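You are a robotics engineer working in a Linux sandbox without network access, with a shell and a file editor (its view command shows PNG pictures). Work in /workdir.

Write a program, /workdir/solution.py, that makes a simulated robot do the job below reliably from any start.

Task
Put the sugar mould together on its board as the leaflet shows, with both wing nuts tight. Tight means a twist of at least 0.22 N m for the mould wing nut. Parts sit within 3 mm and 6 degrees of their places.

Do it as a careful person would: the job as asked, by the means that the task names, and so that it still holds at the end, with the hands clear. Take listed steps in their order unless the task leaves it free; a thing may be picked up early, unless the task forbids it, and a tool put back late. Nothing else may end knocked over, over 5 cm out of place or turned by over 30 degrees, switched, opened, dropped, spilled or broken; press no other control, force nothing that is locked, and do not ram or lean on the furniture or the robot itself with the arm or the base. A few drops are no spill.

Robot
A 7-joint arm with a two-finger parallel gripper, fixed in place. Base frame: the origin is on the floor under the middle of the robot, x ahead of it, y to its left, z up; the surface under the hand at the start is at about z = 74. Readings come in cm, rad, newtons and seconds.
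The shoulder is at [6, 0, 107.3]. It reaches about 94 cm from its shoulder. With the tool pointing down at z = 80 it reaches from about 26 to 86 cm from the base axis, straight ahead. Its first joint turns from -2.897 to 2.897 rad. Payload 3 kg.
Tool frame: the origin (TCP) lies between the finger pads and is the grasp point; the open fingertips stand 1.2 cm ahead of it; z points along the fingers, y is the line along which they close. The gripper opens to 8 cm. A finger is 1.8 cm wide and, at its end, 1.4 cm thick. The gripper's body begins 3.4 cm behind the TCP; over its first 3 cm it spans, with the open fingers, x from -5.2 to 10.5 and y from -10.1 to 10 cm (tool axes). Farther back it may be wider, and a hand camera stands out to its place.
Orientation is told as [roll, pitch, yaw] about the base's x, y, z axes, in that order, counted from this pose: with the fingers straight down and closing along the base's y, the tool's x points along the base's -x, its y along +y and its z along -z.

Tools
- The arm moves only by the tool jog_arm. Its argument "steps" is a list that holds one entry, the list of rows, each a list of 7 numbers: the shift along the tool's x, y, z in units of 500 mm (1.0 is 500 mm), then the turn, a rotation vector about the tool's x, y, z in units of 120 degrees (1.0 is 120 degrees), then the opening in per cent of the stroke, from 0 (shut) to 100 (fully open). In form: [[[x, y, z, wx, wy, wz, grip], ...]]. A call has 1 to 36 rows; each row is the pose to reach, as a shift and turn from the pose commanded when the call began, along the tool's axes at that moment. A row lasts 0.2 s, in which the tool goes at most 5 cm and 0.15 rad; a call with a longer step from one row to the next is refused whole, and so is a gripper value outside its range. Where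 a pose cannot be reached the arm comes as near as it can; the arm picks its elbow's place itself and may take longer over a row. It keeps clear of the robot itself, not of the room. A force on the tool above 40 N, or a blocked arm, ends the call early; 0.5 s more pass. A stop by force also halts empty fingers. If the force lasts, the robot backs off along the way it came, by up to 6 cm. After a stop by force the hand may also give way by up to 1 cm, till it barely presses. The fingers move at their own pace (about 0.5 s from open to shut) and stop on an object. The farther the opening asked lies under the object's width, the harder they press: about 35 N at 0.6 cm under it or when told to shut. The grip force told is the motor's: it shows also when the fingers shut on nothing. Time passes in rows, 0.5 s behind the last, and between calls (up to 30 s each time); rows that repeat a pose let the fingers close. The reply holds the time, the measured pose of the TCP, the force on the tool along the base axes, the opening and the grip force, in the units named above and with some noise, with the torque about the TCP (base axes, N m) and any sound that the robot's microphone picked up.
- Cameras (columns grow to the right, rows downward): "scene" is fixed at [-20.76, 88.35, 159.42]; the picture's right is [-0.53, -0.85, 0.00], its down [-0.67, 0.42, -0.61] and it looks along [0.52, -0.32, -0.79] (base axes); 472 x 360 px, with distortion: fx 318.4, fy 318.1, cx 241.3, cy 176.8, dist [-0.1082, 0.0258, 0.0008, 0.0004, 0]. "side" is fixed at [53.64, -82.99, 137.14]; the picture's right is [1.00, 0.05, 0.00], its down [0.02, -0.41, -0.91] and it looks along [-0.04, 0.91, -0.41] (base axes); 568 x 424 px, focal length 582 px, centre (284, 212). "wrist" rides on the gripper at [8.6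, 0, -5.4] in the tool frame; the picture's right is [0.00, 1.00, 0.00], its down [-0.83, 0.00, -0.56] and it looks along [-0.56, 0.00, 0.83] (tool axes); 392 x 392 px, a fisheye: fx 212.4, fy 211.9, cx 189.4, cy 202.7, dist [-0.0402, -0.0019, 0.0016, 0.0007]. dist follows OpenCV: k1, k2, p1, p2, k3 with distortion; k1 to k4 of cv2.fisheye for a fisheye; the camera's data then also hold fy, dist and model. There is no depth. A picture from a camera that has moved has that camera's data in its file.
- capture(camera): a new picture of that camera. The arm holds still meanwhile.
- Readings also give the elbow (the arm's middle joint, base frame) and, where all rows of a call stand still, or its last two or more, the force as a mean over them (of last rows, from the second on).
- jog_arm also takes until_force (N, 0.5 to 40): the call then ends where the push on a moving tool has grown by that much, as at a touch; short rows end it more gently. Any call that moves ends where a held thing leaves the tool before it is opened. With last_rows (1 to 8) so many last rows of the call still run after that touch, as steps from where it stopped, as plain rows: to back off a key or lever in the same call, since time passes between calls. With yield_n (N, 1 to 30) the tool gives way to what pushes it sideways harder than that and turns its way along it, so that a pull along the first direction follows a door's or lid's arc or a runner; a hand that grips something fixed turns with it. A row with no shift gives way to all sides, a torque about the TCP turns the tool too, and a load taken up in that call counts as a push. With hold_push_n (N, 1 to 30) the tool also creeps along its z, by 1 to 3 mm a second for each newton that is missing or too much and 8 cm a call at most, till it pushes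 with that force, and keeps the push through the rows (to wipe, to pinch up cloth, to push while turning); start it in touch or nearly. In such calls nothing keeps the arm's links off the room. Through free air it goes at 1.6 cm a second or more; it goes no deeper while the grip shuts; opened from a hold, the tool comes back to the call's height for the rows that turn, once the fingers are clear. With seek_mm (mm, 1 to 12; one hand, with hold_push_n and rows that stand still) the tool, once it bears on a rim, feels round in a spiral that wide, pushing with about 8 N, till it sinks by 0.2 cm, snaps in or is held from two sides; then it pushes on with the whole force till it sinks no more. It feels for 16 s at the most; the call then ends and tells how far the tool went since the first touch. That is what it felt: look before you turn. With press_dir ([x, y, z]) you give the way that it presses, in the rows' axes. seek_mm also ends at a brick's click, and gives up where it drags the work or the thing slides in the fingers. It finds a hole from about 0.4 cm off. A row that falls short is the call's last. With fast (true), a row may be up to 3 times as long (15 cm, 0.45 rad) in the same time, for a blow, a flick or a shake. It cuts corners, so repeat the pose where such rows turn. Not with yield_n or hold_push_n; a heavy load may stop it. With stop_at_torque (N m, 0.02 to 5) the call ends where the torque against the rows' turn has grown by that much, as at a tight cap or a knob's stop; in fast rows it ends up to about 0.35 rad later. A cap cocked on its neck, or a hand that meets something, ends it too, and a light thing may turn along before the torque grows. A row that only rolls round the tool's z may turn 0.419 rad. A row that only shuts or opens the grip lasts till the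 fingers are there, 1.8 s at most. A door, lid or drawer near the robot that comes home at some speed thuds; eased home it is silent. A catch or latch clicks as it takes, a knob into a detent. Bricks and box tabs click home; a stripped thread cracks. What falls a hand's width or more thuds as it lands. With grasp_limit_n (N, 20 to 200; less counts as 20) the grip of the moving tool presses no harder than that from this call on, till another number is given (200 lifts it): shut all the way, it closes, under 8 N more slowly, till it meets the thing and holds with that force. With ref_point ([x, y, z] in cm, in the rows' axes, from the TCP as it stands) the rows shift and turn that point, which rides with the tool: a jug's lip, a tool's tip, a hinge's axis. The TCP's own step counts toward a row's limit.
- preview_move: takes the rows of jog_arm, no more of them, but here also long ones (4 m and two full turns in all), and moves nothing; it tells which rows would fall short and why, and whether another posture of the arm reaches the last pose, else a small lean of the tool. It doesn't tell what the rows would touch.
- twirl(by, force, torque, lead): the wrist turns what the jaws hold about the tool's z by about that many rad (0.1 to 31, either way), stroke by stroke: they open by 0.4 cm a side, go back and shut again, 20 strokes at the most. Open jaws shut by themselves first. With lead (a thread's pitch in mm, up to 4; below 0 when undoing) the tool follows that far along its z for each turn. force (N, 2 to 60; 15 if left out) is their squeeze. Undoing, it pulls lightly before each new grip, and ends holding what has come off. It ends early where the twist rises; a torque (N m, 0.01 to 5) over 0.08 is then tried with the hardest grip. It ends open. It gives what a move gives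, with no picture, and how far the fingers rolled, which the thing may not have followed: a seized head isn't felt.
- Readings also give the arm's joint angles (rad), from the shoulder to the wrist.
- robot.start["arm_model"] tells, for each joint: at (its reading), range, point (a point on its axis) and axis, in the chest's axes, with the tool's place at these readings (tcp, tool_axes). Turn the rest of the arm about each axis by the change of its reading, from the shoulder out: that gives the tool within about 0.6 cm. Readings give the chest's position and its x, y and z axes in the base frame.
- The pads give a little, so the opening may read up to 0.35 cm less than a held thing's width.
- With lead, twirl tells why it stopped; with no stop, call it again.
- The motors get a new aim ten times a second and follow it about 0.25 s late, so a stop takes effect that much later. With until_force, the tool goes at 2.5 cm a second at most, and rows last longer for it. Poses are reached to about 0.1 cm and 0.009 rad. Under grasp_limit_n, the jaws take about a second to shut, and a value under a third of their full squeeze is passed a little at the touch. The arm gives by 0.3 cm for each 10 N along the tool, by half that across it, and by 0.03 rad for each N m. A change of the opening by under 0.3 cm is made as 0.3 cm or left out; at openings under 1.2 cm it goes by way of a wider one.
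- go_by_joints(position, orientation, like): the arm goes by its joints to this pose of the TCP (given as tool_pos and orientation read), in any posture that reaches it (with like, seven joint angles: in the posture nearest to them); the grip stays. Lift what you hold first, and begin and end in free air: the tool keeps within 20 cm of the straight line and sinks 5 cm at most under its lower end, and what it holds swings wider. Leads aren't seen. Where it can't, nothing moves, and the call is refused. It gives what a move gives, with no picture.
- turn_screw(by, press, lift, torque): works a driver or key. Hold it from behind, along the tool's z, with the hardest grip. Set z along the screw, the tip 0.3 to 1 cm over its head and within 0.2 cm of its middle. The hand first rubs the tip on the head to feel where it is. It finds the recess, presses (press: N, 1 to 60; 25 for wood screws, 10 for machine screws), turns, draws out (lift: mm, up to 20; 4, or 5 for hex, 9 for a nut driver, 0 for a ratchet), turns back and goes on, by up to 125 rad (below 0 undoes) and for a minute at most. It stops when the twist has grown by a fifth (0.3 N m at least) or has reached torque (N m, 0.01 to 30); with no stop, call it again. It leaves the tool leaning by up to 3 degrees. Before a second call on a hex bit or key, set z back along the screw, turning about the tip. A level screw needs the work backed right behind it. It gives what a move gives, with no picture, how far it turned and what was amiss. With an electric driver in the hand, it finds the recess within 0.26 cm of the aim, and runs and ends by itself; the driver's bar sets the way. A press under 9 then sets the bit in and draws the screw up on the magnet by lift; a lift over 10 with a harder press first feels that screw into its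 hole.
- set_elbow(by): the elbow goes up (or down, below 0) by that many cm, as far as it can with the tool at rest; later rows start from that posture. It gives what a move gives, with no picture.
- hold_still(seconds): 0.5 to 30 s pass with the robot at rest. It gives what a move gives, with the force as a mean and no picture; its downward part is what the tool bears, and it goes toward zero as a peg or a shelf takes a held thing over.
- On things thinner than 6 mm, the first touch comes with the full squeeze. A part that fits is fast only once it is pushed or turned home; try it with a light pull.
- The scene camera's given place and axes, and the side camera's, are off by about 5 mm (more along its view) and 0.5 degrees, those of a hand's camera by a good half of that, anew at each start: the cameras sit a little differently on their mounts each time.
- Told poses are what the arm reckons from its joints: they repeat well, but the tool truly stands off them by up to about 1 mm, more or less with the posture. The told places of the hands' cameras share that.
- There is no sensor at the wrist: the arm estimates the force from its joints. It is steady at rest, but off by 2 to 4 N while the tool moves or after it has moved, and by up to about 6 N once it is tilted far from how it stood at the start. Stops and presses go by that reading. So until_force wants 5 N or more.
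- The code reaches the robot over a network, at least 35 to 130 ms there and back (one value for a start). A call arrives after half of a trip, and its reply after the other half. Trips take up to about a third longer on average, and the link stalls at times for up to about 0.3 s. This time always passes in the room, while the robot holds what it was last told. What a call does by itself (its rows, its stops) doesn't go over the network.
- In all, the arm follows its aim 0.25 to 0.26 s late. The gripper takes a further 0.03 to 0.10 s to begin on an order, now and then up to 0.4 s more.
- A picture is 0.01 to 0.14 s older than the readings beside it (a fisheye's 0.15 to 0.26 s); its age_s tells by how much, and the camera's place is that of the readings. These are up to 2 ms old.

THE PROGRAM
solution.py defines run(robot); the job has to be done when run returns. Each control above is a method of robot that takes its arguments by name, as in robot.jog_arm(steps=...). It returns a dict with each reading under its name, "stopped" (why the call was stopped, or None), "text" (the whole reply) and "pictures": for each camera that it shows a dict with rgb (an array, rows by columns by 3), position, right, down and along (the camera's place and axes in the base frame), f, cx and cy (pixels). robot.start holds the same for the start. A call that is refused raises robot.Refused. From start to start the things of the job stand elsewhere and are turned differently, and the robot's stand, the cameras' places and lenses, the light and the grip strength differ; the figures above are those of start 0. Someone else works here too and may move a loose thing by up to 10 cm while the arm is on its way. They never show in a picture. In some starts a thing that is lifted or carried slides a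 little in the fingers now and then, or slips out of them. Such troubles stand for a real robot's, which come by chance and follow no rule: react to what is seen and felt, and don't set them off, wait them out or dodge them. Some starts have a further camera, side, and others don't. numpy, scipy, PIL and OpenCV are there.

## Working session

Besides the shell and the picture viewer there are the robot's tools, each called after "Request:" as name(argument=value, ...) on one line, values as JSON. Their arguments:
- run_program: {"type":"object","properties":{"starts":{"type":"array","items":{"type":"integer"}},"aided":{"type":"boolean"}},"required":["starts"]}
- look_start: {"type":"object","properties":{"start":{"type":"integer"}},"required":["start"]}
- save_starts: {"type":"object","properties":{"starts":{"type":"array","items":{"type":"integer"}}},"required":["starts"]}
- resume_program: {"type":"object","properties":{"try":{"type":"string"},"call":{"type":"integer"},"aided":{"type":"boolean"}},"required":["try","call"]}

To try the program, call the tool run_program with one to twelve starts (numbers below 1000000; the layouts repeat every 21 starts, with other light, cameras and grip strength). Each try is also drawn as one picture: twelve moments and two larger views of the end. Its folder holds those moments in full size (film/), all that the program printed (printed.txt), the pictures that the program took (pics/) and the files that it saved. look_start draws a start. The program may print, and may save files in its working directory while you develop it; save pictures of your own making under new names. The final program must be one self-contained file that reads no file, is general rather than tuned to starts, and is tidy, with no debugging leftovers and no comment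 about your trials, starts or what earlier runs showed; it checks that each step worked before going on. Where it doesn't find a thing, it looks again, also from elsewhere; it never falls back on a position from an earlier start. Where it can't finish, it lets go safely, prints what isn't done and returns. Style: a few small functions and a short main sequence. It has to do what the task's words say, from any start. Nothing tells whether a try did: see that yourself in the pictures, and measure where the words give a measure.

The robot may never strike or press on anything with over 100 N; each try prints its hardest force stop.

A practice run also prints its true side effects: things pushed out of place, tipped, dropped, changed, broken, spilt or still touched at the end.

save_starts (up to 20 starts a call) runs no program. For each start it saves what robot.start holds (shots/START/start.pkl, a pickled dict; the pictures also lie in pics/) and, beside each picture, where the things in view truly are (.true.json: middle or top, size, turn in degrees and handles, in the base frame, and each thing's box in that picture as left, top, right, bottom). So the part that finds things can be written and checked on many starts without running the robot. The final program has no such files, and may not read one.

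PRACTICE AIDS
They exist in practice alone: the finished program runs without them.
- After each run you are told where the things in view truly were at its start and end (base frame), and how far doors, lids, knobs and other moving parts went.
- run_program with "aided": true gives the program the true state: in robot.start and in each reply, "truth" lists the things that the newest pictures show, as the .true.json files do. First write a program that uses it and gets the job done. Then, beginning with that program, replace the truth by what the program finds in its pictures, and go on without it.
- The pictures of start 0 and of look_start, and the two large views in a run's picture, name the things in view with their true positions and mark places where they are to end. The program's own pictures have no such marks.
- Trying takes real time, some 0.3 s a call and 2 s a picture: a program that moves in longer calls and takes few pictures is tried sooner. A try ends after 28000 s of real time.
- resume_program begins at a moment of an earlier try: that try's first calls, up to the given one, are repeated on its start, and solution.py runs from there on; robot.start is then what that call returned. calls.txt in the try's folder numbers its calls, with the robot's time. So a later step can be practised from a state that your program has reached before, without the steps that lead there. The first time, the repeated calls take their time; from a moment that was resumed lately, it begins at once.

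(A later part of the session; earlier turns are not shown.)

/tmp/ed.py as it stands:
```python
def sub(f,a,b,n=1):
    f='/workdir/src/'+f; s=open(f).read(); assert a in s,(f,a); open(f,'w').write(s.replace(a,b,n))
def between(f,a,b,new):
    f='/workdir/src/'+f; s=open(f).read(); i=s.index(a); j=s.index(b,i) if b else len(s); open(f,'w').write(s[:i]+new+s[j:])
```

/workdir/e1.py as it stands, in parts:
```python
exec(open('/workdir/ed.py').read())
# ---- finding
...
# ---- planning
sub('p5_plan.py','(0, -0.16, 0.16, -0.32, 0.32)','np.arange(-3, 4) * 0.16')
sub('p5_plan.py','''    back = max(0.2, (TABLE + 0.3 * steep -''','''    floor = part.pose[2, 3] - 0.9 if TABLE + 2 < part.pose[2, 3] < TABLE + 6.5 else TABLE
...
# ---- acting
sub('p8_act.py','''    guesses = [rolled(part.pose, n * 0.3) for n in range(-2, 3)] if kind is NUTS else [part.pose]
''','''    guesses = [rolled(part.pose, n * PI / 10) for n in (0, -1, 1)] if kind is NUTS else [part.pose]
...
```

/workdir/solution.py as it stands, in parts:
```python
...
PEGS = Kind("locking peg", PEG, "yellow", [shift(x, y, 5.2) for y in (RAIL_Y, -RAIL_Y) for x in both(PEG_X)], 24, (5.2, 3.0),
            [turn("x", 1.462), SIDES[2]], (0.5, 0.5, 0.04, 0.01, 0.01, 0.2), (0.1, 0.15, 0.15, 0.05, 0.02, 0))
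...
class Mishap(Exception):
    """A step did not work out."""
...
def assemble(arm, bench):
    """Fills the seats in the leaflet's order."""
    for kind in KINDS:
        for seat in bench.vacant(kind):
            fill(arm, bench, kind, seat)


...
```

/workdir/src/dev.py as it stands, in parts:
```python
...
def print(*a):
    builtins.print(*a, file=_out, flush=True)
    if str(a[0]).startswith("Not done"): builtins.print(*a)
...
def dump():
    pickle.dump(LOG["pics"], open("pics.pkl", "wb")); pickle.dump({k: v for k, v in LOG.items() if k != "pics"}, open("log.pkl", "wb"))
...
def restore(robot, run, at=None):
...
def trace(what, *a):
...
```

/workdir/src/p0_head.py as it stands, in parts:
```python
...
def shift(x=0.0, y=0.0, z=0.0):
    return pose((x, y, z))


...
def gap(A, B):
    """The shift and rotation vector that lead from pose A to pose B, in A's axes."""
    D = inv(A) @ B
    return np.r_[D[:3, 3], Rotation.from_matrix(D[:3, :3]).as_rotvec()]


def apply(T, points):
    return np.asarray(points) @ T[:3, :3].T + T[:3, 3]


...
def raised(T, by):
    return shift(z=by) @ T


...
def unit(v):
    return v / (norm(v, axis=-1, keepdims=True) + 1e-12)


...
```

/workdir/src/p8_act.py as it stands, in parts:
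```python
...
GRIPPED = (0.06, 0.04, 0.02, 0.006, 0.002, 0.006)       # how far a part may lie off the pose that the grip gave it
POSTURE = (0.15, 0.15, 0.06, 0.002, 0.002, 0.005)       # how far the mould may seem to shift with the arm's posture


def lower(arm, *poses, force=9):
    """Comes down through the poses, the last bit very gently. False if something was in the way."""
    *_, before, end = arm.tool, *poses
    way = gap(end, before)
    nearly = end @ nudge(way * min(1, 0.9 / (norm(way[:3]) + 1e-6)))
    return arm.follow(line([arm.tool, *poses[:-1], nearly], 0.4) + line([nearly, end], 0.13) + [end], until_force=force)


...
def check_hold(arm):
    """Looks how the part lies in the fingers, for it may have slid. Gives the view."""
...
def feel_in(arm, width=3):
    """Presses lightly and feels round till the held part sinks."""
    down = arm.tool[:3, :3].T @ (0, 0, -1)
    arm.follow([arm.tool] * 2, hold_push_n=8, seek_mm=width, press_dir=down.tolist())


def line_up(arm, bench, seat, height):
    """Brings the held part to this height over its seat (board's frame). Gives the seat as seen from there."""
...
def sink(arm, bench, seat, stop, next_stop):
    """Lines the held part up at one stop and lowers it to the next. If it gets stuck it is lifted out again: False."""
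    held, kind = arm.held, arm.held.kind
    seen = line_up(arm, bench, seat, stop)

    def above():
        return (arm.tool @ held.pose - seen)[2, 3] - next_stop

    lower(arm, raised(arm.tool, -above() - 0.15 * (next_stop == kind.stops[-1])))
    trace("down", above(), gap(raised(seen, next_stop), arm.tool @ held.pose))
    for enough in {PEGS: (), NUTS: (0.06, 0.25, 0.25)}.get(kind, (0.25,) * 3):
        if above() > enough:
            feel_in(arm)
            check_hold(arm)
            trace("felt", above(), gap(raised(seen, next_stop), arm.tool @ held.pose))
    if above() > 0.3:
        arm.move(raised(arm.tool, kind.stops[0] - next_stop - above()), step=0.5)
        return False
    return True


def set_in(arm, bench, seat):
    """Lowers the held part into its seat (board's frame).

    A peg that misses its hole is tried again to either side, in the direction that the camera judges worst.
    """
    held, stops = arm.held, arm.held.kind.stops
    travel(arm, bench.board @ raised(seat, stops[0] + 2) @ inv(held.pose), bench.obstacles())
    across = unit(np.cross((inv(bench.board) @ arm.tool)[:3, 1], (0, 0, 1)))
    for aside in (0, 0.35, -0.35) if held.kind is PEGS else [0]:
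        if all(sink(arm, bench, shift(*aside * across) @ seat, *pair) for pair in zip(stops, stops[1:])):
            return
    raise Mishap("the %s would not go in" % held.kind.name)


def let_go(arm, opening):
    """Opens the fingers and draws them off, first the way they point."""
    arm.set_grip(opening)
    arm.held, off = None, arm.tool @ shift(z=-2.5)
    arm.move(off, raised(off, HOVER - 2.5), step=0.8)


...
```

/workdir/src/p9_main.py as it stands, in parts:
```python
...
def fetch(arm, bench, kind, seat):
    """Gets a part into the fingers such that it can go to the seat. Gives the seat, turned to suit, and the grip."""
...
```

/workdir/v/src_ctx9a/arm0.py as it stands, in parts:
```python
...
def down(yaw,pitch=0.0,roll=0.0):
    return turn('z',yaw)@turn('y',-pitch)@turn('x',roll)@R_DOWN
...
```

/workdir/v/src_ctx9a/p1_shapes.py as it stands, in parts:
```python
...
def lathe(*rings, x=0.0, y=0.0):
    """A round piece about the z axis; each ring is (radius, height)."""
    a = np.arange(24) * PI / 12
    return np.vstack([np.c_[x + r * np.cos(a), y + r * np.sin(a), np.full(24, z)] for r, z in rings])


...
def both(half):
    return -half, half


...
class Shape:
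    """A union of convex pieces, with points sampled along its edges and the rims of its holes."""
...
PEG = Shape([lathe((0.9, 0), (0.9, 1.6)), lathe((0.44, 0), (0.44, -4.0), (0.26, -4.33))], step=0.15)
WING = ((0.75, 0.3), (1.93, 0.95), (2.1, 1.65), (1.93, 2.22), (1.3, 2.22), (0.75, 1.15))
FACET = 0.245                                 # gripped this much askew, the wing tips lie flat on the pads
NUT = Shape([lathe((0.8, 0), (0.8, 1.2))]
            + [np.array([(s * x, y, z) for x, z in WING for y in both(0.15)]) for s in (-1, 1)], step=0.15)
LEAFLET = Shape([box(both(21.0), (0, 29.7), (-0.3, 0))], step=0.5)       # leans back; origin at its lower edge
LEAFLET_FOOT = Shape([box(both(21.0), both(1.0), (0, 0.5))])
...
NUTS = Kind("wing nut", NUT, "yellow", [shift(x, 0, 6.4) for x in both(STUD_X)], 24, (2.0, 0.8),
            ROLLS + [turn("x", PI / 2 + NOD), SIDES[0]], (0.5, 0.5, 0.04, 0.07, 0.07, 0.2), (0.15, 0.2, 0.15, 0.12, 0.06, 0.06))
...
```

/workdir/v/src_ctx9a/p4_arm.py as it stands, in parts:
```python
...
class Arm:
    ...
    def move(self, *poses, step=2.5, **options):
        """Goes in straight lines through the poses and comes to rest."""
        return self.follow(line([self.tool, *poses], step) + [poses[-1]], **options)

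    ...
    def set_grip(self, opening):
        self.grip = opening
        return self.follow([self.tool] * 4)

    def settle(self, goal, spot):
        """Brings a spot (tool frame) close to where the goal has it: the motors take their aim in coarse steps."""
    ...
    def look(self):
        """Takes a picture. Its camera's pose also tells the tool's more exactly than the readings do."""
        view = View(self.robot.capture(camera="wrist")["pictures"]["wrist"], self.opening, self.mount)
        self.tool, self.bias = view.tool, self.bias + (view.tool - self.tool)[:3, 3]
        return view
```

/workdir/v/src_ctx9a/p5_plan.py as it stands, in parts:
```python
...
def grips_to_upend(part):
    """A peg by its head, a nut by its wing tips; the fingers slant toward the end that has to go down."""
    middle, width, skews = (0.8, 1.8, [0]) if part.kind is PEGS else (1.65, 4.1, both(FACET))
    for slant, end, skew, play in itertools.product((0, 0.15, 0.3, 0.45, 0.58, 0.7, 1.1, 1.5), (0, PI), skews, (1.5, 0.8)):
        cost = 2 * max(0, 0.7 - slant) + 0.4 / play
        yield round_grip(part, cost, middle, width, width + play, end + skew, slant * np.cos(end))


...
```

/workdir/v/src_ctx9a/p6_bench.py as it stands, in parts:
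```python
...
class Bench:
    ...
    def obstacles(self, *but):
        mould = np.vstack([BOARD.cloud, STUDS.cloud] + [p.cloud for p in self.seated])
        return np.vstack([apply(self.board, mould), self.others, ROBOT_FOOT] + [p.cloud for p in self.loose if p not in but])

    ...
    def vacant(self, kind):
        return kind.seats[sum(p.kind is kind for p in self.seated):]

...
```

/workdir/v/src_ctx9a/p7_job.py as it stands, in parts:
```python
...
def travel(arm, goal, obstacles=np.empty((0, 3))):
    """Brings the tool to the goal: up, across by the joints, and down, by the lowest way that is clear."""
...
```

```bash
cd /workdir; cp -r src v/src_ctx10a; python - <<'E'
exec(open('/workdir/ed.py').read())
sub('p1_shapes.py','WING = ((0.75, 0.3), (1.93, 0.95), (2.1, 1.65), (1.93, 2.22), (1.3, 2.22), (0.75, 1.15))','WING = ((0.75, 0.27), (1.91, 0.92), (2.1, 1.62), (1.9, 2.19), (1.3, 2.19), (0.75, 1.15))')
between('p1_shapes.py','NUT = Shape([lathe((0.8, 0), (0.8, 1.2))]','LEAFLET = ','''NUT = Shape([lathe((0.84, 0), (0.84, 1.17))]
            + [np.array([(s * x, y, z) for x, z in WING for y in both(0.175)]) for s in (-1, 1)], [(0, 0, 1.17, 0.41)], 0.15)
''')
E
cat > src/xn.py <<'E'


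def run(robot):
    try:
        arm, bench = restore(robot, RESUME, 1421.5)
        seat, grip = fetch(arm, bench, NUTS, bench.vacant(NUTS)[0]); held = arm.held
        travel(arm, bench.board @ raised(seat, 4) @ inv(held.pose), bench.obstacles())
        seen = line_up(arm, bench, seat, 2.0); H = held.pose; home = arm.tool
        builtins.print("H", apply(H, (0, 0, 1.65)), H[:3, 2], arm.opening)
        way = unit(np.cross(arm.tool[:3, 1], (0, 0, 1))); side = np.cross((0, 0, 1), way)
        for a, b in OFFS:
            goal = shift(*a * way + b * side) @ home
            arm.settle(raised(goal, -0.3), H[:3, 3])
            ok = arm.move(raised(arm.tool, -1.5), step=0.08, until_force=7); d = (arm.tool @ H - seen)[:3, 3]; f = arm.reply["contact_force"]; z = arm.tool[2, 3]
            ok2 = arm.move(raised(arm.tool, 0.9), step=0.08, until_force=7)
            builtins.print(a, b, "down", not ok, "%.2f %.2f %.2f" % (d @ way, d @ side, d[2] - 0.8), f, "pull", not ok2, "%.2f" % (arm.tool[2, 3] - z), arm.reply["contact_force"], arm.opening, str(arm.reply["stopped"])[:18])
            if not ok2: break
            arm.move(raised(arm.tool, home[2, 3] - arm.tool[2, 3])); check_hold(arm); builtins.print("   slid", gap(H, held.pose))
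        arm.set_grip(5.6); arm.held = None; arm.look()
    finally: dump()
RESUME = "054_start123"
OFFS = [(0.45, 0), (0.3, 0), (0.2, 0), (0.1, 0), (0, 0), (-0.1, 0), (-0.2, 0)]
E
sh mk.sh src/dev.py src/xn.py
```

```text
(no output)
```

Request:
resume_program(try="054_start123", call=833)

```text
start 123: the program ran to its end; ended at 1491 s after 56 calls; force stops 0; side effects: none; picture: runs/057_start123/film.png
truly, at the start (base frame, cm): side rail middle [20.2, 63.0, 75.6], turned 35.0 degrees; end block middle [58.5, 36.8, 75.4], turned -45.0 degrees; long comb middle [0.5, 82.0, 75.4], turned 50.0 degrees; red clamp bar middle [14.7, 40.6, 75.0], turned 43.0 degrees; side rail middle [14.1, 68.6, 75.6], turned 46.0 degrees; end block middle [59.3, 30.9, 75.4], turned -40.0 degrees; long comb middle [7.1, 68.4, 75.8], turned 45.0 degrees; red clamp bar middle [31.5, 26.0, 75.0], turned 50.0 degrees; cross slat middle [46.5, 18.9, 75.8], turned -45.0 degrees; cross slat middle [67.9, 5.5, 75.4], turned -32.0 degrees; cross slat middle [52.1, 13.2, 75.8], turned -45.0 degrees; cross slat middle [81.2, 47.6, 75.4], turned -155.0 degrees; cross slat middle [60.0, -3.8, 75.4], turned 65.0 degrees; yellow locking peg middle [72.8, 40.2, 74.7], turned 101.0 degrees; yellow locking peg middle [64.6, 28.6, 74.7], turned 128.0 degrees; yellow locking peg middle [58.5, 22.7, 74.7], turned 121.0 degrees
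truly, at the end (base frame, cm): side rail middle [29.6, 39.1, 77.6], turned -45.0 degrees; end block middle [44.7, 35.4, 77.8], turned 135.0 degrees; long comb middle [37.0, 46.5, 77.8], turned -45.0 degrees; red clamp bar middle [25.7, 54.1, 79.4], turned -45.0 degrees; side rail middle [40.7, 50.4, 77.6], turned 135.0 degrees; end block middle [25.8, 54.3, 77.8], turned -45.0 degrees; long comb middle [33.6, 43.1, 77.8], turned 135.0 degrees; red clamp bar middle [44.6, 35.3, 79.4], turned 135.0 degrees; cross slat middle [38.2, 41.8, 77.8], turned -45.0 degrees; cross slat middle [29.3, 50.7, 77.8], turned -45.0 degrees; cross slat middle [35.3, 44.8, 77.8], turned -45.0 degrees; cross slat middle [41.2, 38.9, 77.8], turned 135.0 degrees; cross slat middle [32.3, 47.8, 77.8], turned 135.0 degrees; yellow locking peg middle [25.1, 43.6, 77.9], turned 89.0 degrees; yellow locking peg middle [45.2, 45.9, 77.9], turned -74.0 degrees; yellow locking peg middle [34.0, 34.7, 77.9], turned 13.0 degrees
H [0.52 0.05 0.17] [ 0.74  0.26 -0.62] 3.96
0.45 0 down True 0.48 -0.05 0.26 [-0.4, 1.6, -1.4] pull False 0.90 [-0.6, 0.9, -4.9] 3.96 None
   slid [ 0.02  0.    0.02  0.01 -0.01 -0.  ]
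0.3 0 down True 0.33 -0.04 0.27 [-0.6, 0.4, -1.9] pull False 0.89 [0.4, 0.9, -4.4] 3.96 None
   slid [-0.02 -0.06 -0.01  0.03  0.02 -0.01]
0.2 0 down True 0.28 -0.04 0.32 [-2.4, 0.7, -3.8] pull False 0.92 [-0.7, 1.5, -5.3] 3.96 None
   slid [-0.04 -0.05 -0.04  0.02  0.03 -0.03]
0.1 0 down True 0.27 -0.07 0.34 [-1.5, -0.9, -1.0] pull True 0.07 [0.6, 1.7, -1.1] 3.96 stopped in row 5:
```

```bash
cd /workdir; cat show.py | head -30; cat t20.py; grep -n "#" runs/057_start123/log.txt | tail -42 | cut -c1-150; grep '!!' runs/057_start123/log.txt | cut -c1-250
```

```text
"show.py run i j k ... [w=cm] : logged pictures with the fits drawn on"
exec(open('d2.py').read())
run=sys.argv[1]; P=load(run); L=pickle.load(open(glob.glob(f'runs/{run}/log.pkl')[0],'rb')); opt=dict(a.split('=') for a in sys.argv[2:] if '=' in a); ims=[]
S=dict(BOARD=BOARD,RAIL=RAIL,BLOCK=BLOCK,SLAT=SLAT,COMB=COMB,BAR=BAR,PEG=PEG,NUT=NUT)
I=[int(a) for a in sys.argv[2:] if '=' not in a]; z=float(opt.get('z',1.3))
for i in I:
    v=views([P[i]],P[i]['mount'])[0]; F=[f for f in L['fits'] if f['pic']==i and f['name'] in S] if opt.get('fit','1')=='1' else []
    if 'w' in opt:
        c=F[0]['T'][:3,3] if F and 'tcp' not in opt else apply(v.tool,(0,0,float(opt.get('tcp',2))))
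        ims.append(crop(v,c,float(opt['w']),int(300*z),items=[(S[f['name']],f['T']) for f in F]))
    else:
        im=cv2.resize(gam(P[i]['rgb'][:330]),None,fx=z,fy=z,interpolation=cv2.INTER_CUBIC)
        for f in F:
            sh=S[f['name']]
            for x,y in (v.project(apply(f['T'],sh.points[outline(v,sh,f['T'])]))+.5)*z-.5: cv2.circle(im,(int(x*16),int(y*16)),12,(0,255,255),-1,cv2.LINE_AA,4)
        ims.append(im)
sheet(ims,int(opt.get('c',3)),labels=I)
"t20.py run i j k: the chosen in-hand pose of the nut, and stud"
exec(open('d2.py').read())
run=sys.argv[1]; P=load(run); L=pickle.load(open(glob.glob(f'runs/{run}/log.pkl')[0],'rb')); ims=[]
I=[int(a) for a in sys.argv[2:]]
for i in I:
    v=views([P[i]],P[i]['mount'])[0]; F=[f for f in L['fits'] if f['pic']==i and f['name']=='NUT']; M=[f for f in L['fits'] if f['pic']==i and f['name']=='MOULD']
    G=F[:-1] if F[0]['by']=='check_hold' else F
    b=G[0]
    for f in G[1:]:
        if f['share']>b['share']+.05: b=f
    T=b['T']; H=inv(v.tool)@T
    print(i,'share %.2f'%b['share'],'tips',apply(H,(0,0,1.65)).round(2),'foot',H[:3,3].round(2),'axis',H[:3,2].round(2),'wing',H[:3,0].round(2),'open',P[i]['width'],'board',(inv(M[0]['T'])@T)[:3,3].round(2) if M else '')
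    c=apply(v.tool,(0,0,1))
    ims.append(crop(v,c,6.5,400,h=4)); ims.append(crop(v,c,6.5,400,h=4,items=[(NUT,T)]+[(STUDS,m['T']) for m in M]))
sheet(ims,4,labels=[i for i in I for _ in (0,1)])
2:    #0 approach NUT 0.76 [0.16 0.07 0.06] [-16  65 -69]
4:    #1 take NUT 0.62 [-0.03  0.01  0.04] [11  2  2]
5:    #2 check_hold NUT 0.69 [ 0.03 -0.01  0.07] [-13 -13  -4]
6:    #2 check_hold NUT 0.69 [0.   0.01 0.  ] [-1  0  0]
7:    #2 locate_mould MOULD 0.64 [ 0.16  0.1  -0.09] [-2  0 -4]
8:    #3 check_hold NUT 0.70 [ 0.02 -0.01  0.04] [ -2 -11   4]
9:    #3 check_hold NUT 0.72 [-0. -0.  0.] [0 0 1]
10:    #3 locate_mould MOULD 0.64 [ 0.19  0.13 -0.11] [-2  0 -4]
12:    #4 check_hold NUT 0.73 [0.02 0.   0.02] [  7 -13  -1]
13:    #4 check_hold NUT 0.68 [ 0. -0.  0.] [1 0 0]
15:    #5 check_hold NUT 0.81 [-0.04 -0.06 -0.03] [26 28 -7]
16:    #5 check_hold NUT 0.69 [ 0.   -0.09 -0.  ] [ 3  0 -2]
18:    #6 check_hold NUT 0.81 [-0.02  0.01 -0.04] [-13  11 -20]
19:    #6 check_hold NUT 0.71 [-0.    0.01 -0.  ] [-1  0 -1]
    !! t=1451.3 stopped in row 11: the force on the tool changed by as much as was ask [] [-0.4, 1.6, -1.4] 3.96
    !! t=1468.1 stopped in row 10: the force on the tool changed by as much as was ask [] [-0.6, 0.4, -1.9] 3.96
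    !! t=1478.1 stopped in row 11: the force on the tool changed by as much as was ask [] [-2.4, 0.7, -3.8] 3.96
    !! t=1488.1 stopped in row 11: the force on the tool changed by as much as was ask [] [-1.5, -0.9, -1.0] 3.96
    !! t=1489.8 stopped in row 5: the force on the tool changed by as much as was aske [] [0.6, 1.7, -1.1] 3.96
```

```bash
cd /workdir; python show.py 057_start123 3 6 7 w=7 tcp=1 && echo ok
```

```text
ok
```

View /workdir/v/a.jpg

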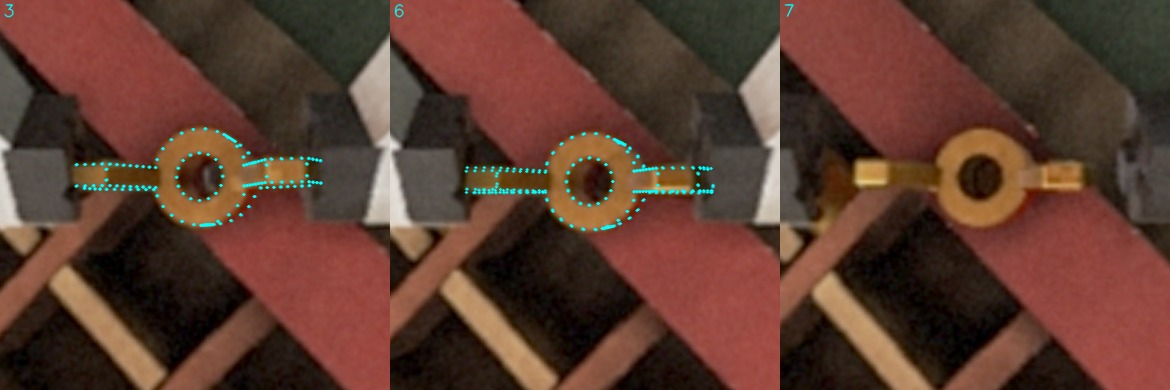

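```bash
cd /workdir; python - <<'E'
exec(open('/workdir/ed.py').read())
between('p8_act.py','    for enough in {PEGS: (), NUTS','    if above() > 0.3:','''    for _ in range(0 if kind is PEGS else 3):
        if above() > 0.25:
            feel_in(arm)
            check_hold(arm)
            trace("felt", above(), gap(raised(seen, next_stop), arm.tool @ held.pose))
''')
between('p8_act.py','def set_in(','def let_go(','''def pull(arm):
    """Draws the tool up a little. Gives the force that holds it down."""
    arm.move(raised(arm.tool, PULL), step=0.1)
    return -arm.reply["contact_force"][2]


def thread_on(arm, bench, seat, stop, next_stop):
    """Lines the held nut up and sets it on its stud. True if it has taken the thread: it then resists a light pull."""
    seen = line_up(arm, bench, seat, stop)
    start, free = arm.tool, pull(arm)
    for feel in (False, True, True):
        lower(arm, raised(arm.tool, (start - arm.tool)[2, 3] + next_stop - stop - 0.5), force=7)
        if feel:
            feel_in(arm)
        trace("set", gap(raised(seen, next_stop), arm.tool @ arm.held.pose))
        held_down = pull(arm) - free
        trace("pull", free, held_down)
        if held_down > 3:
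            arm.move(raised(arm.tool, -PULL), step=0.1)
            return True
    arm.move(raised(arm.tool, (start - arm.tool)[2, 3]), step=0.5)
    return False


def set_in(arm, bench, seat):
    """Lowers the held part into its seat (board's frame).

    A peg or nut that misses is tried again to either side, in the direction that the camera judges worst.
    """
    held, stops = arm.held, arm.held.kind.stops
    travel(arm, bench.board @ raised(seat, stops[0] + 2) @ inv(held.pose), bench.obstacles())
    across = unit(np.cross((inv(bench.board) @ arm.tool)[:3, 1], (0, 0, 1)))
    step = thread_on if held.kind is NUTS else sink
    for aside in (0, 0.35, -0.35) if held.kind.round else [0]:
        if all(step(arm, bench, shift(*aside * across) @ seat, *pair) for pair in zip(stops, stops[1:])):
            return
    raise Mishap("the %s would not go in" % held.kind.name)


''')
sub('p8_act.py','''with the arm's posture
''','''with the arm's posture
PULL = 0.4                                              # how far the hand rises to try a nut
''')
sub('p5_plan.py','''    """A peg by its head, a nut by its wing tips; the fingers slant toward the end that has to go down."""
''','''    """A peg by its head, a nut by its wing tips; the fingers slant toward the end that has to go down.

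    The camera judges a nut poorly if it looks along the nut's axis.
    """
''')
sub('p5_plan.py','''        cost = 2 * max(0, 0.7 - slant) + 0.4 / play
''','''        cost = 2 * max(0, 0.7 - slant) + 0.4 / play + 2 * (part.kind is NUTS and end == 0 and slant < 1)
''')
E
cat > src/xn.py <<'E'


def run(robot):
    try:
        arm, bench = restore(robot, RESUME, 1421.5)
        try: assemble(arm, bench)
        except Mishap as e: builtins.print("NOT DONE", e)
    finally: dump()
RESUME = "054_start123"
E
sh mk.sh src/dev.py src/xn.py; sed -i 's/ + 2 \* (part.kind is NUTS and end == 0 and slant < 1)//' solution.py
```

```text
(no output)
```

Request:
resume_program(try="054_start123", call=833)

```text
start 123: the program ran to its end; ended at 3498 s after 1180 calls; force stops 0; side effects: none; picture: runs/058_start123/film.png
truly, at the start (base frame, cm): side rail middle [20.2, 63.0, 75.6], turned 35.0 degrees; end block middle [58.5, 36.8, 75.4], turned -45.0 degrees; long comb middle [0.5, 82.0, 75.4], turned 50.0 degrees; red clamp bar middle [14.7, 40.6, 75.0], turned 43.0 degrees; side rail middle [14.1, 68.6, 75.6], turned 46.0 degrees; end block middle [59.3, 30.9, 75.4], turned -40.0 degrees; long comb middle [7.1, 68.4, 75.8], turned 45.0 degrees; red clamp bar middle [31.5, 26.0, 75.0], turned 50.0 degrees; cross slat middle [46.5, 18.9, 75.8], turned -45.0 degrees; cross slat middle [67.9, 5.5, 75.4], turned -32.0 degrees; cross slat middle [52.1, 13.2, 75.8], turned -45.0 degrees; cross slat middle [81.2, 47.6, 75.4], turned -155.0 degrees; cross slat middle [60.0, -3.8, 75.4], turned 65.0 degrees; yellow locking peg middle [72.8, 40.2, 74.7], turned 101.0 degrees; yellow locking peg middle [64.6, 28.6, 74.7], turned 128.0 degrees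; yellow locking peg middle [58.5, 22.7, 74.7], turned 121.0 degrees
truly, at the end (base frame, cm): side rail middle [29.4, 37.2, 77.6], turned -39.0 degrees; end block middle [44.7, 34.8, 77.8], turned 141.0 degrees; long comb middle [35.9, 45.1, 77.8], turned -39.0 degrees; red clamp bar middle [24.0, 51.6, 79.4], turned -43.0 degrees; side rail middle [39.3, 49.4, 77.6], turned 141.0 degrees; end block middle [24.0, 51.7, 77.8], turned -39.0 degrees; long comb middle [32.8, 41.5, 77.8], turned 141.0 degrees; red clamp bar middle [44.6, 34.9, 79.4], turned 136.0 degrees; cross slat middle [37.6, 40.6, 77.8], turned -39.0 degrees; cross slat middle [27.9, 48.6, 77.8], turned -39.0 degrees; cross slat middle [34.3, 43.3, 77.8], turned -39.0 degrees; cross slat middle [40.8, 38.0, 77.8], turned 141.0 degrees; cross slat middle [31.1, 45.9, 77.8], turned 141.0 degrees; yellow locking peg middle [24.5, 41.1, 77.9], turned 97.0 degrees; yellow locking peg middle [44.2, 45.4, 77.9], turned -88.0 degrees; yellow locking peg middle [34.2, 33.2, 77.9], turned 37.0 degrees
NOT DONE the wing nut would not go in
```

```bash
cd /workdir; grep -v "#" runs/058_start123/log.txt | grep -v "   nut " | cut -c1-200 | head -60
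```

```text
wing nut cost 0.3 t 1409.4 direct w 4.1 5.6 [-0.05  0.44  1.44] [-0.16 -0.76 -0.62] call 0
    reached [ 0.03  0.09 -0.06] [0.6, 0.9, -1.4]
    !! t=1450.9 stopped in row 7: the force on the tool changed by as much as was aske [] [-0.7, 0.7, -1.8] 3.96
    set [ 0.06  0.05  0.41  5.63 -4.43  4.87]
    pull 3.90 0.40
    !! t=1454.0 stopped in row 5: the force on the tool changed by as much as was aske [] [-2.5, 0.4, -5.1] 3.93
    !! t=1471.2 None ['the tool went since the first touch: [-0.02, -0.1, 0.01]'] [-0.6, -4.7, 7.3] 3.93
    set [ -0.07   0.09   0.31   1.88   3.62 -44.54]
    pull 3.90 -3.20
    !! t=1474.6 stopped in row 5: the force on the tool changed by as much as was aske [] [-0.4, -2.7, -0.3] 3.93
    !! t=1481.2 stopped in row 2: it sank and bears again, or is held from two sides;  ['the tool went since the first touch: [-0.01, -0.08, 0.02]'] [-1.2, 2.0, -2.1] 3.93
    set [ -0.13   0.08   0.33   5.06  -6.27 -45.68]
    pull 3.90 1.00
    !! t=1497.8 stopped in row 6: the force on the tool changed by as much as was aske [] [0.6, 0.2, -0.9] 3.93
    set [ 0.   -0.02  0.44  4.63  1.47  0.15]
    pull 4.20 -0.30
    !! t=1501.1 stopped in row 5: the force on the tool changed by as much as was aske [] [1.0, 0.4, -2.1] 3.93
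    !! t=1505.6 stopped in row 2: it sank and bears again, or is held from two sides;  ['the tool went since the first touch: [-0.03, -0.03, 0.0]'] [-0.5, -0.3, -1.9] 3.93
    set [-0.02 -0.07  0.28  4.17  2.74 -8.3 ]
    pull 4.20 0.50
    !! t=1509.0 stopped in row 5: the force on the tool changed by as much as was aske [] [0.1, 0.3, -1.2] 3.93
    !! t=1513.2 stopped in row 2: it sank and bears again, or is held from two sides;  ['the tool went since the first touch: [-0.02, -0.12, 0.01]'] [-1.1, 1.2, -1.5] 3.93
    set [-0.08 -0.06  0.31  3.96 -5.42 -2.33]
    pull 4.20 -0.70
    !! t=1536.1 stopped in row 6: the force on the tool changed by as much as was aske [] [0.4, 0.3, -1.0] 3.93
    set [ 0.06  0.04  0.43  1.26  1.81 -0.56]
    pull 4.40 -0.60
    !! t=1539.1 stopped in row 3: the force on the tool changed by as much as was aske [] [-0.3, 1.1, -1.2] 3.93
    !! t=1556.1 None ['the tool went since the first touch: [-0.09, -0.25, -0.04]'] [0.4, 6.7, 5.1] 3.93
    set [-0.19  0.09  0.35 -2.39 -7.87  5.38]
    pull 4.40 -3.30
    !! t=1559.2 stopped in row 5: the force on the tool changed by as much as was aske [] [-0.4, 2.8, -1.8] 3.93
    !! t=1576.5 None ['the tool went since the first touch: [-0.46, 0.17, -0.21]'] [-0.1, 5.5, 4.5] 3.93
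    set [-0.1   0.47  0.22 -6.01  1.11 -2.73]
    pull 4.40 -0.20
MISHAP the wing nut would not go in 1579.4 [25.22 53.51 83.78] 3.93 call 83
    !! t=1597.2 stopped in row 3: the force on the tool changed by as much as was aske [] [0.0, -0.3, 0.8] 3.93
    stock wing nut [13.22 -4.72  7.21] up [-0.38  0.93 -0.02]
    stock wing nut [-9.73 -4.02  3.21] up [-0.02  0.06  1.  ]
wing nut cost 0.3 t 1659.5 direct w 4.1 5.6 [-0.05  0.44  1.44] [-0.16 -0.76 -0.62] call 151
    reached [ 0.09 -0.03  0.01] [0.6, 0.2, -0.7]
    !! t=1746.5 stopped in row 8: the force on the tool changed by as much as was aske [] [-0.2, 0.5, -4.3] 3.93
    set [ 0.01 -0.    0.18 -7.08  0.85  0.12]
    pull 4.20 0.30
    !! t=1750.0 stopped in row 5: the force on the tool changed by as much as was aske [] [0.5, 0.5, -1.1] 3.93
    !! t=1758.7 stopped in row 2: it sank and bears again, or is held from two sides;  ['the tool went since the first touch: [-0.05, -0.11, 0.0]'] [-1.3, 0.7, -2.3] 3.93
    set [-0.07  0.06  0.17 -0.76  7.7   3.03]
    pull 4.20 -0.10
    !! t=1762.3 stopped in row 6: the force on the tool changed by as much as was aske [] [-0.4, 0.8, -1.0] 3.93
    !! t=1766.7 stopped in row 2: it sank and bears again, or is held from two sides;  ['the tool went since the first touch: [-0.04, -0.07, 0.01]'] [0.0, 2.7, -1.9] 3.93
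    set [-0.15  0.09  0.16 -5.16  1.4   6.13]
    pull 4.20 0.20
    !! t=1793.1 stopped in row 7: the force on the tool changed by as much as was aske [] [-0.5, 0.5, -1.1] 3.93
    set [-0.03 -0.02  0.39  1.44 -3.84 -1.76]
    pull 3.80 0.10
    !! t=1796.2 stopped in row 4: the force on the tool changed by as much as was aske [] [-0.9, 0.3, -1.3] 3.93
    !! t=1801.5 stopped in row 2: it sank and bears again, or is held from two sides;  ['the tool went since the first touch: [0.14, -0.01, -0.1]'] [-0.5, 0.4, -1.5] 3.93
    set [-0.04 -0.19  0.28 -0.31  2.01  6.61]
    pull 3.80 0.00
    !! t=1804.7 stopped in row 5: the force on the tool changed by as much as was aske [] [-0.3, 1.1, -1.8] 3.93
```

```bash
cd /workdir; grep -v "#" runs/058_start123/log.txt | grep -v "changed by as much" | cut -c1-170 | sed -n '26,150p'
```

```text
    pull 4.40 -0.20
MISHAP the wing nut would not go in 1579.4 [25.22 53.51 83.78] 3.93 call 83
    stock wing nut [13.22 -4.72  7.21] up [-0.38  0.93 -0.02]
    stock wing nut [-9.73 -4.02  3.21] up [-0.02  0.06  1.  ]
wing nut cost 0.3 t 1659.5 direct w 4.1 5.6 [-0.05  0.44  1.44] [-0.16 -0.76 -0.62] call 151
    reached [ 0.09 -0.03  0.01] [0.6, 0.2, -0.7]
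    set [ 0.01 -0.    0.18 -7.08  0.85  0.12]
    pull 4.20 0.30
    !! t=1758.7 stopped in row 2: it sank and bears again, or is held from two sides;  ['the tool went since the first touch: [-0.05, -0.11, 0.0]'] [-1.3, 0.7, -2.3] 3.93
    set [-0.07  0.06  0.17 -0.76  7.7   3.03]
    pull 4.20 -0.10
    !! t=1766.7 stopped in row 2: it sank and bears again, or is held from two sides;  ['the tool went since the first touch: [-0.04, -0.07, 0.01]'] [0.0, 2.7, -1.9] 3.93
    set [-0.15  0.09  0.16 -5.16  1.4   6.13]
    pull 4.20 0.20
    set [-0.03 -0.02  0.39  1.44 -3.84 -1.76]
    pull 3.80 0.10
    !! t=1801.5 stopped in row 2: it sank and bears again, or is held from two sides;  ['the tool went since the first touch: [0.14, -0.01, -0.1]'] [-0.5, 0.4, -1.5] 3.93
    set [-0.04 -0.19  0.28 -0.31  2.01  6.61]
    pull 3.80 0.00
    !! t=1808.9 stopped in row 2: it sank and bears again, or is held from two sides;  ['the tool went since the first touch: [-0.03, -0.12, 0.01]'] [0.2, 1.2, -1.9] 3.93
    set [-0.13 -0.17  0.31 -6.2  -2.63 10.57]
    pull 3.80 0.10
    set [ 0.06  0.02  0.38  2.12 -8.18 -5.96]
    pull 4.30 0.10
    !! t=1840.1 stopped in row 2: it sank and bears again, or is held from two sides;  ['the tool went since the first touch: [-0.29, -0.13, -0.19]'] [0.8, 1.6, -2.1] 3.9
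    set [-0.05  0.33  0.19 -0.24 -7.73 -2.4 ]
    pull 4.30 -0.30
    !! t=1847.9 stopped in row 2: it sank and bears again, or is held from two sides;  ['the tool went since the first touch: [-0.01, -0.08, 0.01]'] [0.0, 1.7, -1.8] 3.93
    set [ -0.06   0.34   0.19  -4.12 -16.18   2.21]
    pull 4.30 -0.70
MISHAP the wing nut would not go in 1850.9 [25.   53.58 83.75] 3.93 call 256
    stock wing nut [13.37 -4.4   7.26] up [-0.37  0.93 -0.  ]
    stock wing nut [-9.49 -4.05  3.29] up [-0.02  0.02  1.  ]
wing nut cost 0.3 t 1933.7 direct w 4.1 5.6 [-0.05  0.44  1.44] [-0.16 -0.76 -0.62] call 324
    reached [ 0.01 -0.03  0.02] [-0.1, 0.2, 0.0]
    set [-0.04 -0.01  0.3   3.4  -0.11 -4.73]
    pull 4.90 -1.60
    !! t=2021.0 None ['the tool went since the first touch: [-0.22, -0.26, -0.09]'] [4.2, 14.5, 5.3] 3.93
    set [ -0.3    0.29   0.04 -10.37  20.33  37.54]
    pull 4.90 -1.70
    !! t=2030.7 stopped in row 2: it sank and bears again, or is held from two sides;  ['the tool went since the first touch: [-0.03, -0.08, -0.01]'] [0.0, 0.1, -1.5] 3.9
    set [ -0.5    0.38   0.04 -15.74  26.26  30.41]
    pull 4.90 -0.90
    set [-0.01  0.06  0.39  0.71 -1.75 -5.49]
    pull 3.40 -0.20
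    !! t=2057.4 stopped in row 2: it sank and bears again, or is held from two sides;  ['the tool went since the first touch: [0.21, -0.04, -0.06]'] [-0.5, 1.0, -1.9] 3.9
    set [-0.05 -0.16  0.33 -5.26  3.45 12.2 ]
    pull 3.40 0.30
    !! t=2077.7 None ['the tool went since the first touch: [-0.06, -0.09, -0.01]'] [2.2, -12.0, 6.4] 3.93
    set [ -0.13  -0.13   0.31 -14.35  25.51  15.58]
    pull 3.40 0.50
    set [-0.02 -0.    0.43  0.68 -0.9   0.94]
    pull 4.10 -0.60
    !! t=2121.8 None ['the tool went since the first touch: [-0.09, 0.11, -0.17]'] [1.4, -3.6, 4.3] 3.9
    set [ 0.12  0.08  0.23  1.95  1.74 21.76]
    pull 4.10 -1.70
    !! t=2132.5 stopped in row 2: it sank and bears again, or is held from two sides;  ['the tool went since the first touch: [0.09, 0.56, -0.83]'] [0.9, 0.1, 1.7] 3.9
    set [  0.72   0.09  -0.55  -0.94 -19.31  12.19]
    pull 4.10 -2.00
MISHAP the wing nut would not go in 2135.4 [25.08 54.25 83.72] 3.9 call 407
    stock wing nut [13.09 -4.32  7.21] up [-0.38  0.93 -0.01]
    stock wing nut [-9.5  -3.88  3.59] up [-0.04  0.08  1.  ]
wing nut cost 0.3 t 2211.5 direct w 4.1 5.6 [-0.05  0.44  1.44] [-0.16 -0.76 -0.62] call 473
    reached [ 0.05 -0.01 -0.05] [0.4, 0.2, -0.9]
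    set [ 0.02 -0.01  0.11 -5.82 -1.47 -7.1 ]
    pull 3.90 -0.30
    !! t=2296.8 stopped in row 2: it sank and bears again, or is held from two sides;  ['the tool went since the first touch: [-0.1, -0.23, -0.08]'] [1.3, 0.2, -2.4] 3.93
    set [ -0.24   0.09   0.02  -6.35  11.08 -20.35]
    pull 3.90 0.70
    !! t=2304.8 stopped in row 2: it sank and bears again, or is held from two sides;  ['the tool went since the first touch: [-0.02, -0.09, 0.01]'] [0.9, 2.2, -1.9] 3.93
    set [ -0.28   0.1    0.04  -8.28   6.98 -18.68]
    pull 3.90 0.00
    set [-0.05 -0.05  0.25 -0.39  4.58 -1.39]
    pull 4.70 -1.30
    !! t=2347.8 None ['the tool went since the first touch: [-0.02, -0.21, -0.02]'] [1.4, 4.7, 4.2] 3.93
    set [-0.25 -0.01  0.28 -5.54  4.18 -6.89]
    pull 4.70 -1.00
    !! t=2368.6 None ['the tool went since the first touch: [-0.14, -0.16, -0.03]'] [4.2, 12.2, 2.2] 3.93
    set [ -0.43   0.1    0.25 -11.81  22.11 -22.8 ]
    pull 4.70 -0.20
    set [ 0.02 -0.08  0.44 -0.88  0.74  1.47]
    pull 3.60 -0.20
    !! t=2419.5 None ['the tool went since the first touch: [0.04, 0.15, -0.13]'] [-0.3, 1.5, 4.1] 3.93
    set [ 0.17 -0.08  0.28 -6.71  1.85 22.62]
    pull 3.60 -0.10
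    !! t=2440.1 None ['the tool went since the first touch: [-0.16, 0.75, -0.76]'] [-0.6, 1.7, -1.4] 3.9
    set [ 0.84 -0.15 -0.51 -6.3  -4.28 81.57]
    pull 3.60 0.40
MISHAP the wing nut would not go in 2443.3 [25.03 53.65 83.76] 3.9 call 574
    stock wing nut [12.9  -4.14  7.26] up [-0.36  0.93 -0.01]
    stock wing nut [-9.3  -4.7   2.99] up [-0.03  0.87 -0.49]
wing nut cost 0.3 t 2518.7 direct w 4.1 5.6 [-0.05  0.44  1.44] [-0.16 -0.76 -0.62] call 642
    reached [-0.07 -0.   -0.03] [0.7, 0.8, 0.8]
    set [-0.04  0.05  0.21 -4.28  4.8   1.17]
    pull 3.50 -0.50
    !! t=2610.0 None ['the tool went since the first touch: [-0.11, -0.34, -0.02]'] [1.1, -4.5, 6.4] 3.93
    set [ -0.39   0.09   0.24 -18.65  22.62   1.42]
    pull 3.50 -0.10
    !! t=2619.6 stopped in row 2: it sank and bears again, or is held from two sides;  ['the tool went since the first touch: [-0.04, -0.09, 0.02]'] [1.2, 0.8, -2.1] 3.93
    set [ -0.45   0.15   0.26 -17.37  11.11  -8.12]
    pull 3.50 0.60
    set [ 0.05  0.    0.41 -1.12  2.27 -1.42]
    pull 4.80 -1.00
    !! t=2651.1 stopped in row 2: it sank and bears again, or is held from two sides;  ['the tool went since the first touch: [0.22, -0.11, -0.13]'] [-0.6, 1.9, -1.9] 3.9
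    set [-0.06 -0.2   0.28 -0.62  3.87  8.09]
    pull 4.80 -0.70
    !! t=2671.6 None ['the tool went since the first touch: [0.02, -0.04, -0.02]'] [-1.5, -1.2, 6.2] 3.93
    set [-0.06 -0.24  0.24 -3.32 17.13  5.23]
    pull 4.80 -1.90
    set [ 0.05 -0.01  0.4  -3.79  0.69  0.28]
    pull 2.70 0.50
    !! t=2714.0 stopped in row 2: it sank and bears again, or is held from two sides;  ['the tool went since the first touch: [-0.31, -0.16, -0.21]'] [1.1, 1.9, -0.6] 3.9
    set [-0.11  0.29  0.2  -6.82  0.16  0.55]
    pull 2.70 1.00
    !! t=2721.8 stopped in row 2: it sank and bears again, or is held from two sides;  ['the tool went since the first touch: [-0.04, -0.08, 0.01]'] [0.3, 2.5, -2.0] 3.9
    set [ -0.14   0.3    0.21 -11.24  -7.44   7.51]
    pull 2.70 1.30
MISHAP the wing nut would not go in 2724.7 [24.02 52.14 83.87] 3.9 call 739
    stock wing nut [12.69 -3.94  7.21] up [-0.35  0.94 -0.03]
    stock wing nut [-9.4  -4.52  3.13] up [0.05 1.   0.01]
wing nut cost 0.3 t 2804.3 direct w 4.1 5.6 [-0.05  0.44  1.44] [-0.16 -0.76 -0.62] call 804
    reached [ 0.05 -0.04 -0.05] [-0.2, 0.6, 0.5]
    set [ 0.09  0.05  0.31 -3.04 -3.9   0.25]
    pull 3.20 -0.40
    !! t=2884.7 stopped in row 2: it sank and bears again, or is held from two sides;  ['the tool went since the first touch: [-0.04, -0.07, 0.01]'] [0.1, 2.8, -0.8] 3.96
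```

```bash
cd /workdir; grep "#" runs/058_start123/log.txt | head -32 | cut -c1-120; python t20.py 058_start123 3 4 5 6
```

```text
    #0 approach NUT 0.78 [0.18 0.07 0.07] [-17  53 -61]
    #1 take NUT 0.57 [-0.07  0.01  0.  ] [-14  18  -3]
    #2 check_hold NUT 0.70 [ 0.04 -0.02  0.09] [ -4 -18 -15]
    #2 check_hold NUT 0.62 [0. 0. 0.] [ 0  0 -2]
    #2 locate_mould MOULD 0.62 [ 0.12  0.12 -0.06] [-2  1 -3]
    #3 check_hold NUT 0.74 [ 0.02 -0.    0.06] [ 4 -9 -1]
    #3 check_hold NUT 0.73 [-0. -0.  0.] [0 0 0]
    #3 locate_mould MOULD 0.63 [ 0.18  0.11 -0.07] [-2  0 -4]
    #4 check_hold NUT 0.71 [ 0.03 -0.    0.03] [  1 -23  -6]
    #4 check_hold NUT 0.71 [0. 0. 0.] [ 0  0 -1]
    #4 locate_mould MOULD 0.64 [ 0.16  0.1  -0.07] [-2  0 -4]
    #5 check_hold NUT 0.66 [ 0.02 -0.    0.04] [ 3 -5  2]
    #5 check_hold NUT 0.67 [ 0. -0.  0.] [0 0 1]
    #5 locate_mould MOULD 0.64 [ 0.18  0.13 -0.09] [-2  0 -4]
    #6 check_hold NUT 0.66 [0.04 0.1  0.02] [ 2  3 -8]
    #6 check_hold NUT 0.62 [0.03 0.08 0.  ] [-2  0 -1]
    #6 locate_mould MOULD 0.65 [ 0.18  0.06 -0.08] [-2  0 -3]
    #7 check_hold NUT 0.68 [0.01 0.01 0.01] [  6 -10   3]
    #7 check_hold NUT 0.69 [-0.  0.  0.] [0 0 0]
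    #7 locate_mould MOULD 0.64 [ 0.22  0.08 -0.11] [-2  1 -3]
    #8 check_hold NUT 0.72 [-0.   -0.01 -0.01] [-9 -4 -7]
    #8 check_hold NUT 0.69 [-0. -0. -0.] [0 0 0]
    #8 locate_mould MOULD 0.65 [ 0.22  0.05 -0.11] [-2  1 -3]
    #9 check_hold NUT 0.69 [-0.01  0.01 -0.01] [6 1 3]
    #9 check_hold NUT 0.72 [-0.  0. -0.] [0 0 0]
    #9 locate_mould MOULD 0.64 [ 0.21  0.08 -0.11] [-2  0 -4]
    #10 check_hold NUT 0.67 [-0.01 -0.01 -0.07] [ 15 -29  19]
    #10 check_hold NUT 0.64 [-0.01 -0.02 -0.  ] [1 0 0]
    #10 locate_mould MOULD 0.65 [ 0.2  -0.02 -0.08] [-2  1  3]
    #11 check_hold NUT 0.68 [-0.   -0.01 -0.  ] [-16  11 -13]
    #11 check_hold NUT 0.64 [ 0.01 -0.   -0.  ] [0 0 0]
    #11 locate_mould MOULD 0.66 [ 0.2  -0.03 -0.08] [-2  0  3]
3 share 0.74 tips [ 0.6   0.06 -0.01] foot [-0.6  -0.36  1.04] axis [ 0.73  0.25 -0.64] wing [ 0.2  -0.97 -0.15] open 3.96 board [-13.43  -0.04   8.52]
4 share 0.71 tips [ 0.62  0.07 -0.03] foot [-0.58 -0.38  1.02] axis [ 0.72  0.27 -0.63] wing [ 0.22 -0.96 -0.16] open 3.96 board [-13.43   0.04   8.36]
5 share 0.66 tips [ 0.65  0.07 -0.05] foot [-0.55 -0.39  0.99] axis [ 0.72  0.28 -0.63] wing [ 0.23 -0.96 -0.16] open 3.96 board [-13.39  -0.01   8.45]
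6 share 0.66 tips [ 0.61  0.03 -0.14] foot [-0.59 -0.42  0.9 ] axis [ 0.73  0.28 -0.63] wing [ 0.23 -0.96 -0.16] open 3.93 board [-13.43  -0.18   8.44]
```

```bash
cd /workdir; cat t24.py; cat t23.py | head -50; ps aux | grep -c python
```

```text
exec(open('d2.py').read())
seqs=pickle.load(open('v/nutseq.pkl','rb'))
PIECES=[lathe((0.8, 0), (0.8, 1.2))]+[np.array([(s * x, y, z) for x, z in WING for y in both(0.15)]) for s in (-1, 1)]
RIM=Shape(PIECES,[(0,0,1.2,0.41)],step=.15)
OTHER=tuple(c for c in TINTS if c not in('yellow','beech'))
def old(shape,view,T,H0,reaches=(0.5, 0.3, 0.3, 0.15, 0.06, 0.04),ground=()):
    scatter = np.random.default_rng(0).normal(0, 1.5, (10, 6))
    guesses = [T] + [T @ nudge(six * NUTS.slide) for six in scatter]
    return search(shape, guesses, 0.55, [view], NUTS.slide, reaches,(),ground)
def evaluate(name,shape,est,show=False,only=None):
    rows=[]; t0=time.time()
    for s in seqs:
        V=views(s['pics'],s['pics'][0]['mount']); los=unit(apply(V[-1].tool@s['old'],(0,0,1))-V[-1].camera[:3,3])
        if only=='top' and los[2]>-.5 or only=='side' and los[2]<-.5: continue
        T,sh=fit(shape,s['T0'],[V[0]],NUTS.slide,(0.2,0.1,0.05)); H=H0=inv(V[0].tool)@T; Hs=[];shs=[]
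        for v in V[1:]:
            T,sh=est(shape,v,v.tool@H,H0); H=inv(v.tool)@T; Hs.append(H); shs.append(sh)
        Hs=np.array(Hs); up=Hs[-1][:3,2]; d=Hs[:,:3,3]-Hs[:,:3,3].mean(0); vert=d@up; lat=norm(d-vert[:,None]*up,axis=1)
        tilt=norm(Hs[:,:3,2]-Hs[:,:3,2].mean(0),axis=1); dd=gap(s['old'],Hs[-1])
        rows.append((lat.max(),abs(vert).max(),tilt.max(),np.mean(shs),abs(abs(H[1,2])-.26),s['down']+dd[2],s['stopped'],norm(dd[:2]))); s[name]=H
        if show: print(s['run'][-3:],s['idx'][0],'%.2f'%los[2],np.round(rows[-1][:6],2),'STOP'*s['stopped'],'moved',dd[:3].round(2),dd[3:].round(2))
    R=np.array(rows); print(name,'n',len(R),'mean',R[:,:5].mean(0),'max',R[:,:5].max(0),'stop height sd %.3f'%R[R[:,6]>0,5].std(),'%.0fs'%(time.time()-t0))
if __name__=='__main__' and sys.argv[0]=='t24.py':
    evaluate('old',NUT,old,only='top')
    evaluate('rim',RIM,old,only='top')
    evaluate('rim+ground',RIM,lambda *a:old(*a,reaches=(0.5,0.4,0.36,0.15,0.06,0.04),ground=OTHER),only='top',show=True)
exec(open('d2.py').read())
seqs=pickle.load(open('v/nutseq.pkl','rb'))
for s in seqs:
    H=s['old']; v=views([s['pics'][-1]],s['pics'][-1]['mount'])[0]; los=unit(apply(v.tool@H,(0,0,1))-v.camera[:3,3])
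    print(s['run'][-3:],s['idx'][0],len(s['idx']),'los z %.2f'%los[2],'open %.2f'%s['pics'][-1]['width'],'tips',apply(H,(0,0,1.65)).round(2),'axis y %.2f'%H[1,2],'norm y %.2f'%H[1,1],'down %.2f'%s['down'],'STOP' if s['stopped'] else '    ',*[' '.join(a) for a in s['after']])
2
```

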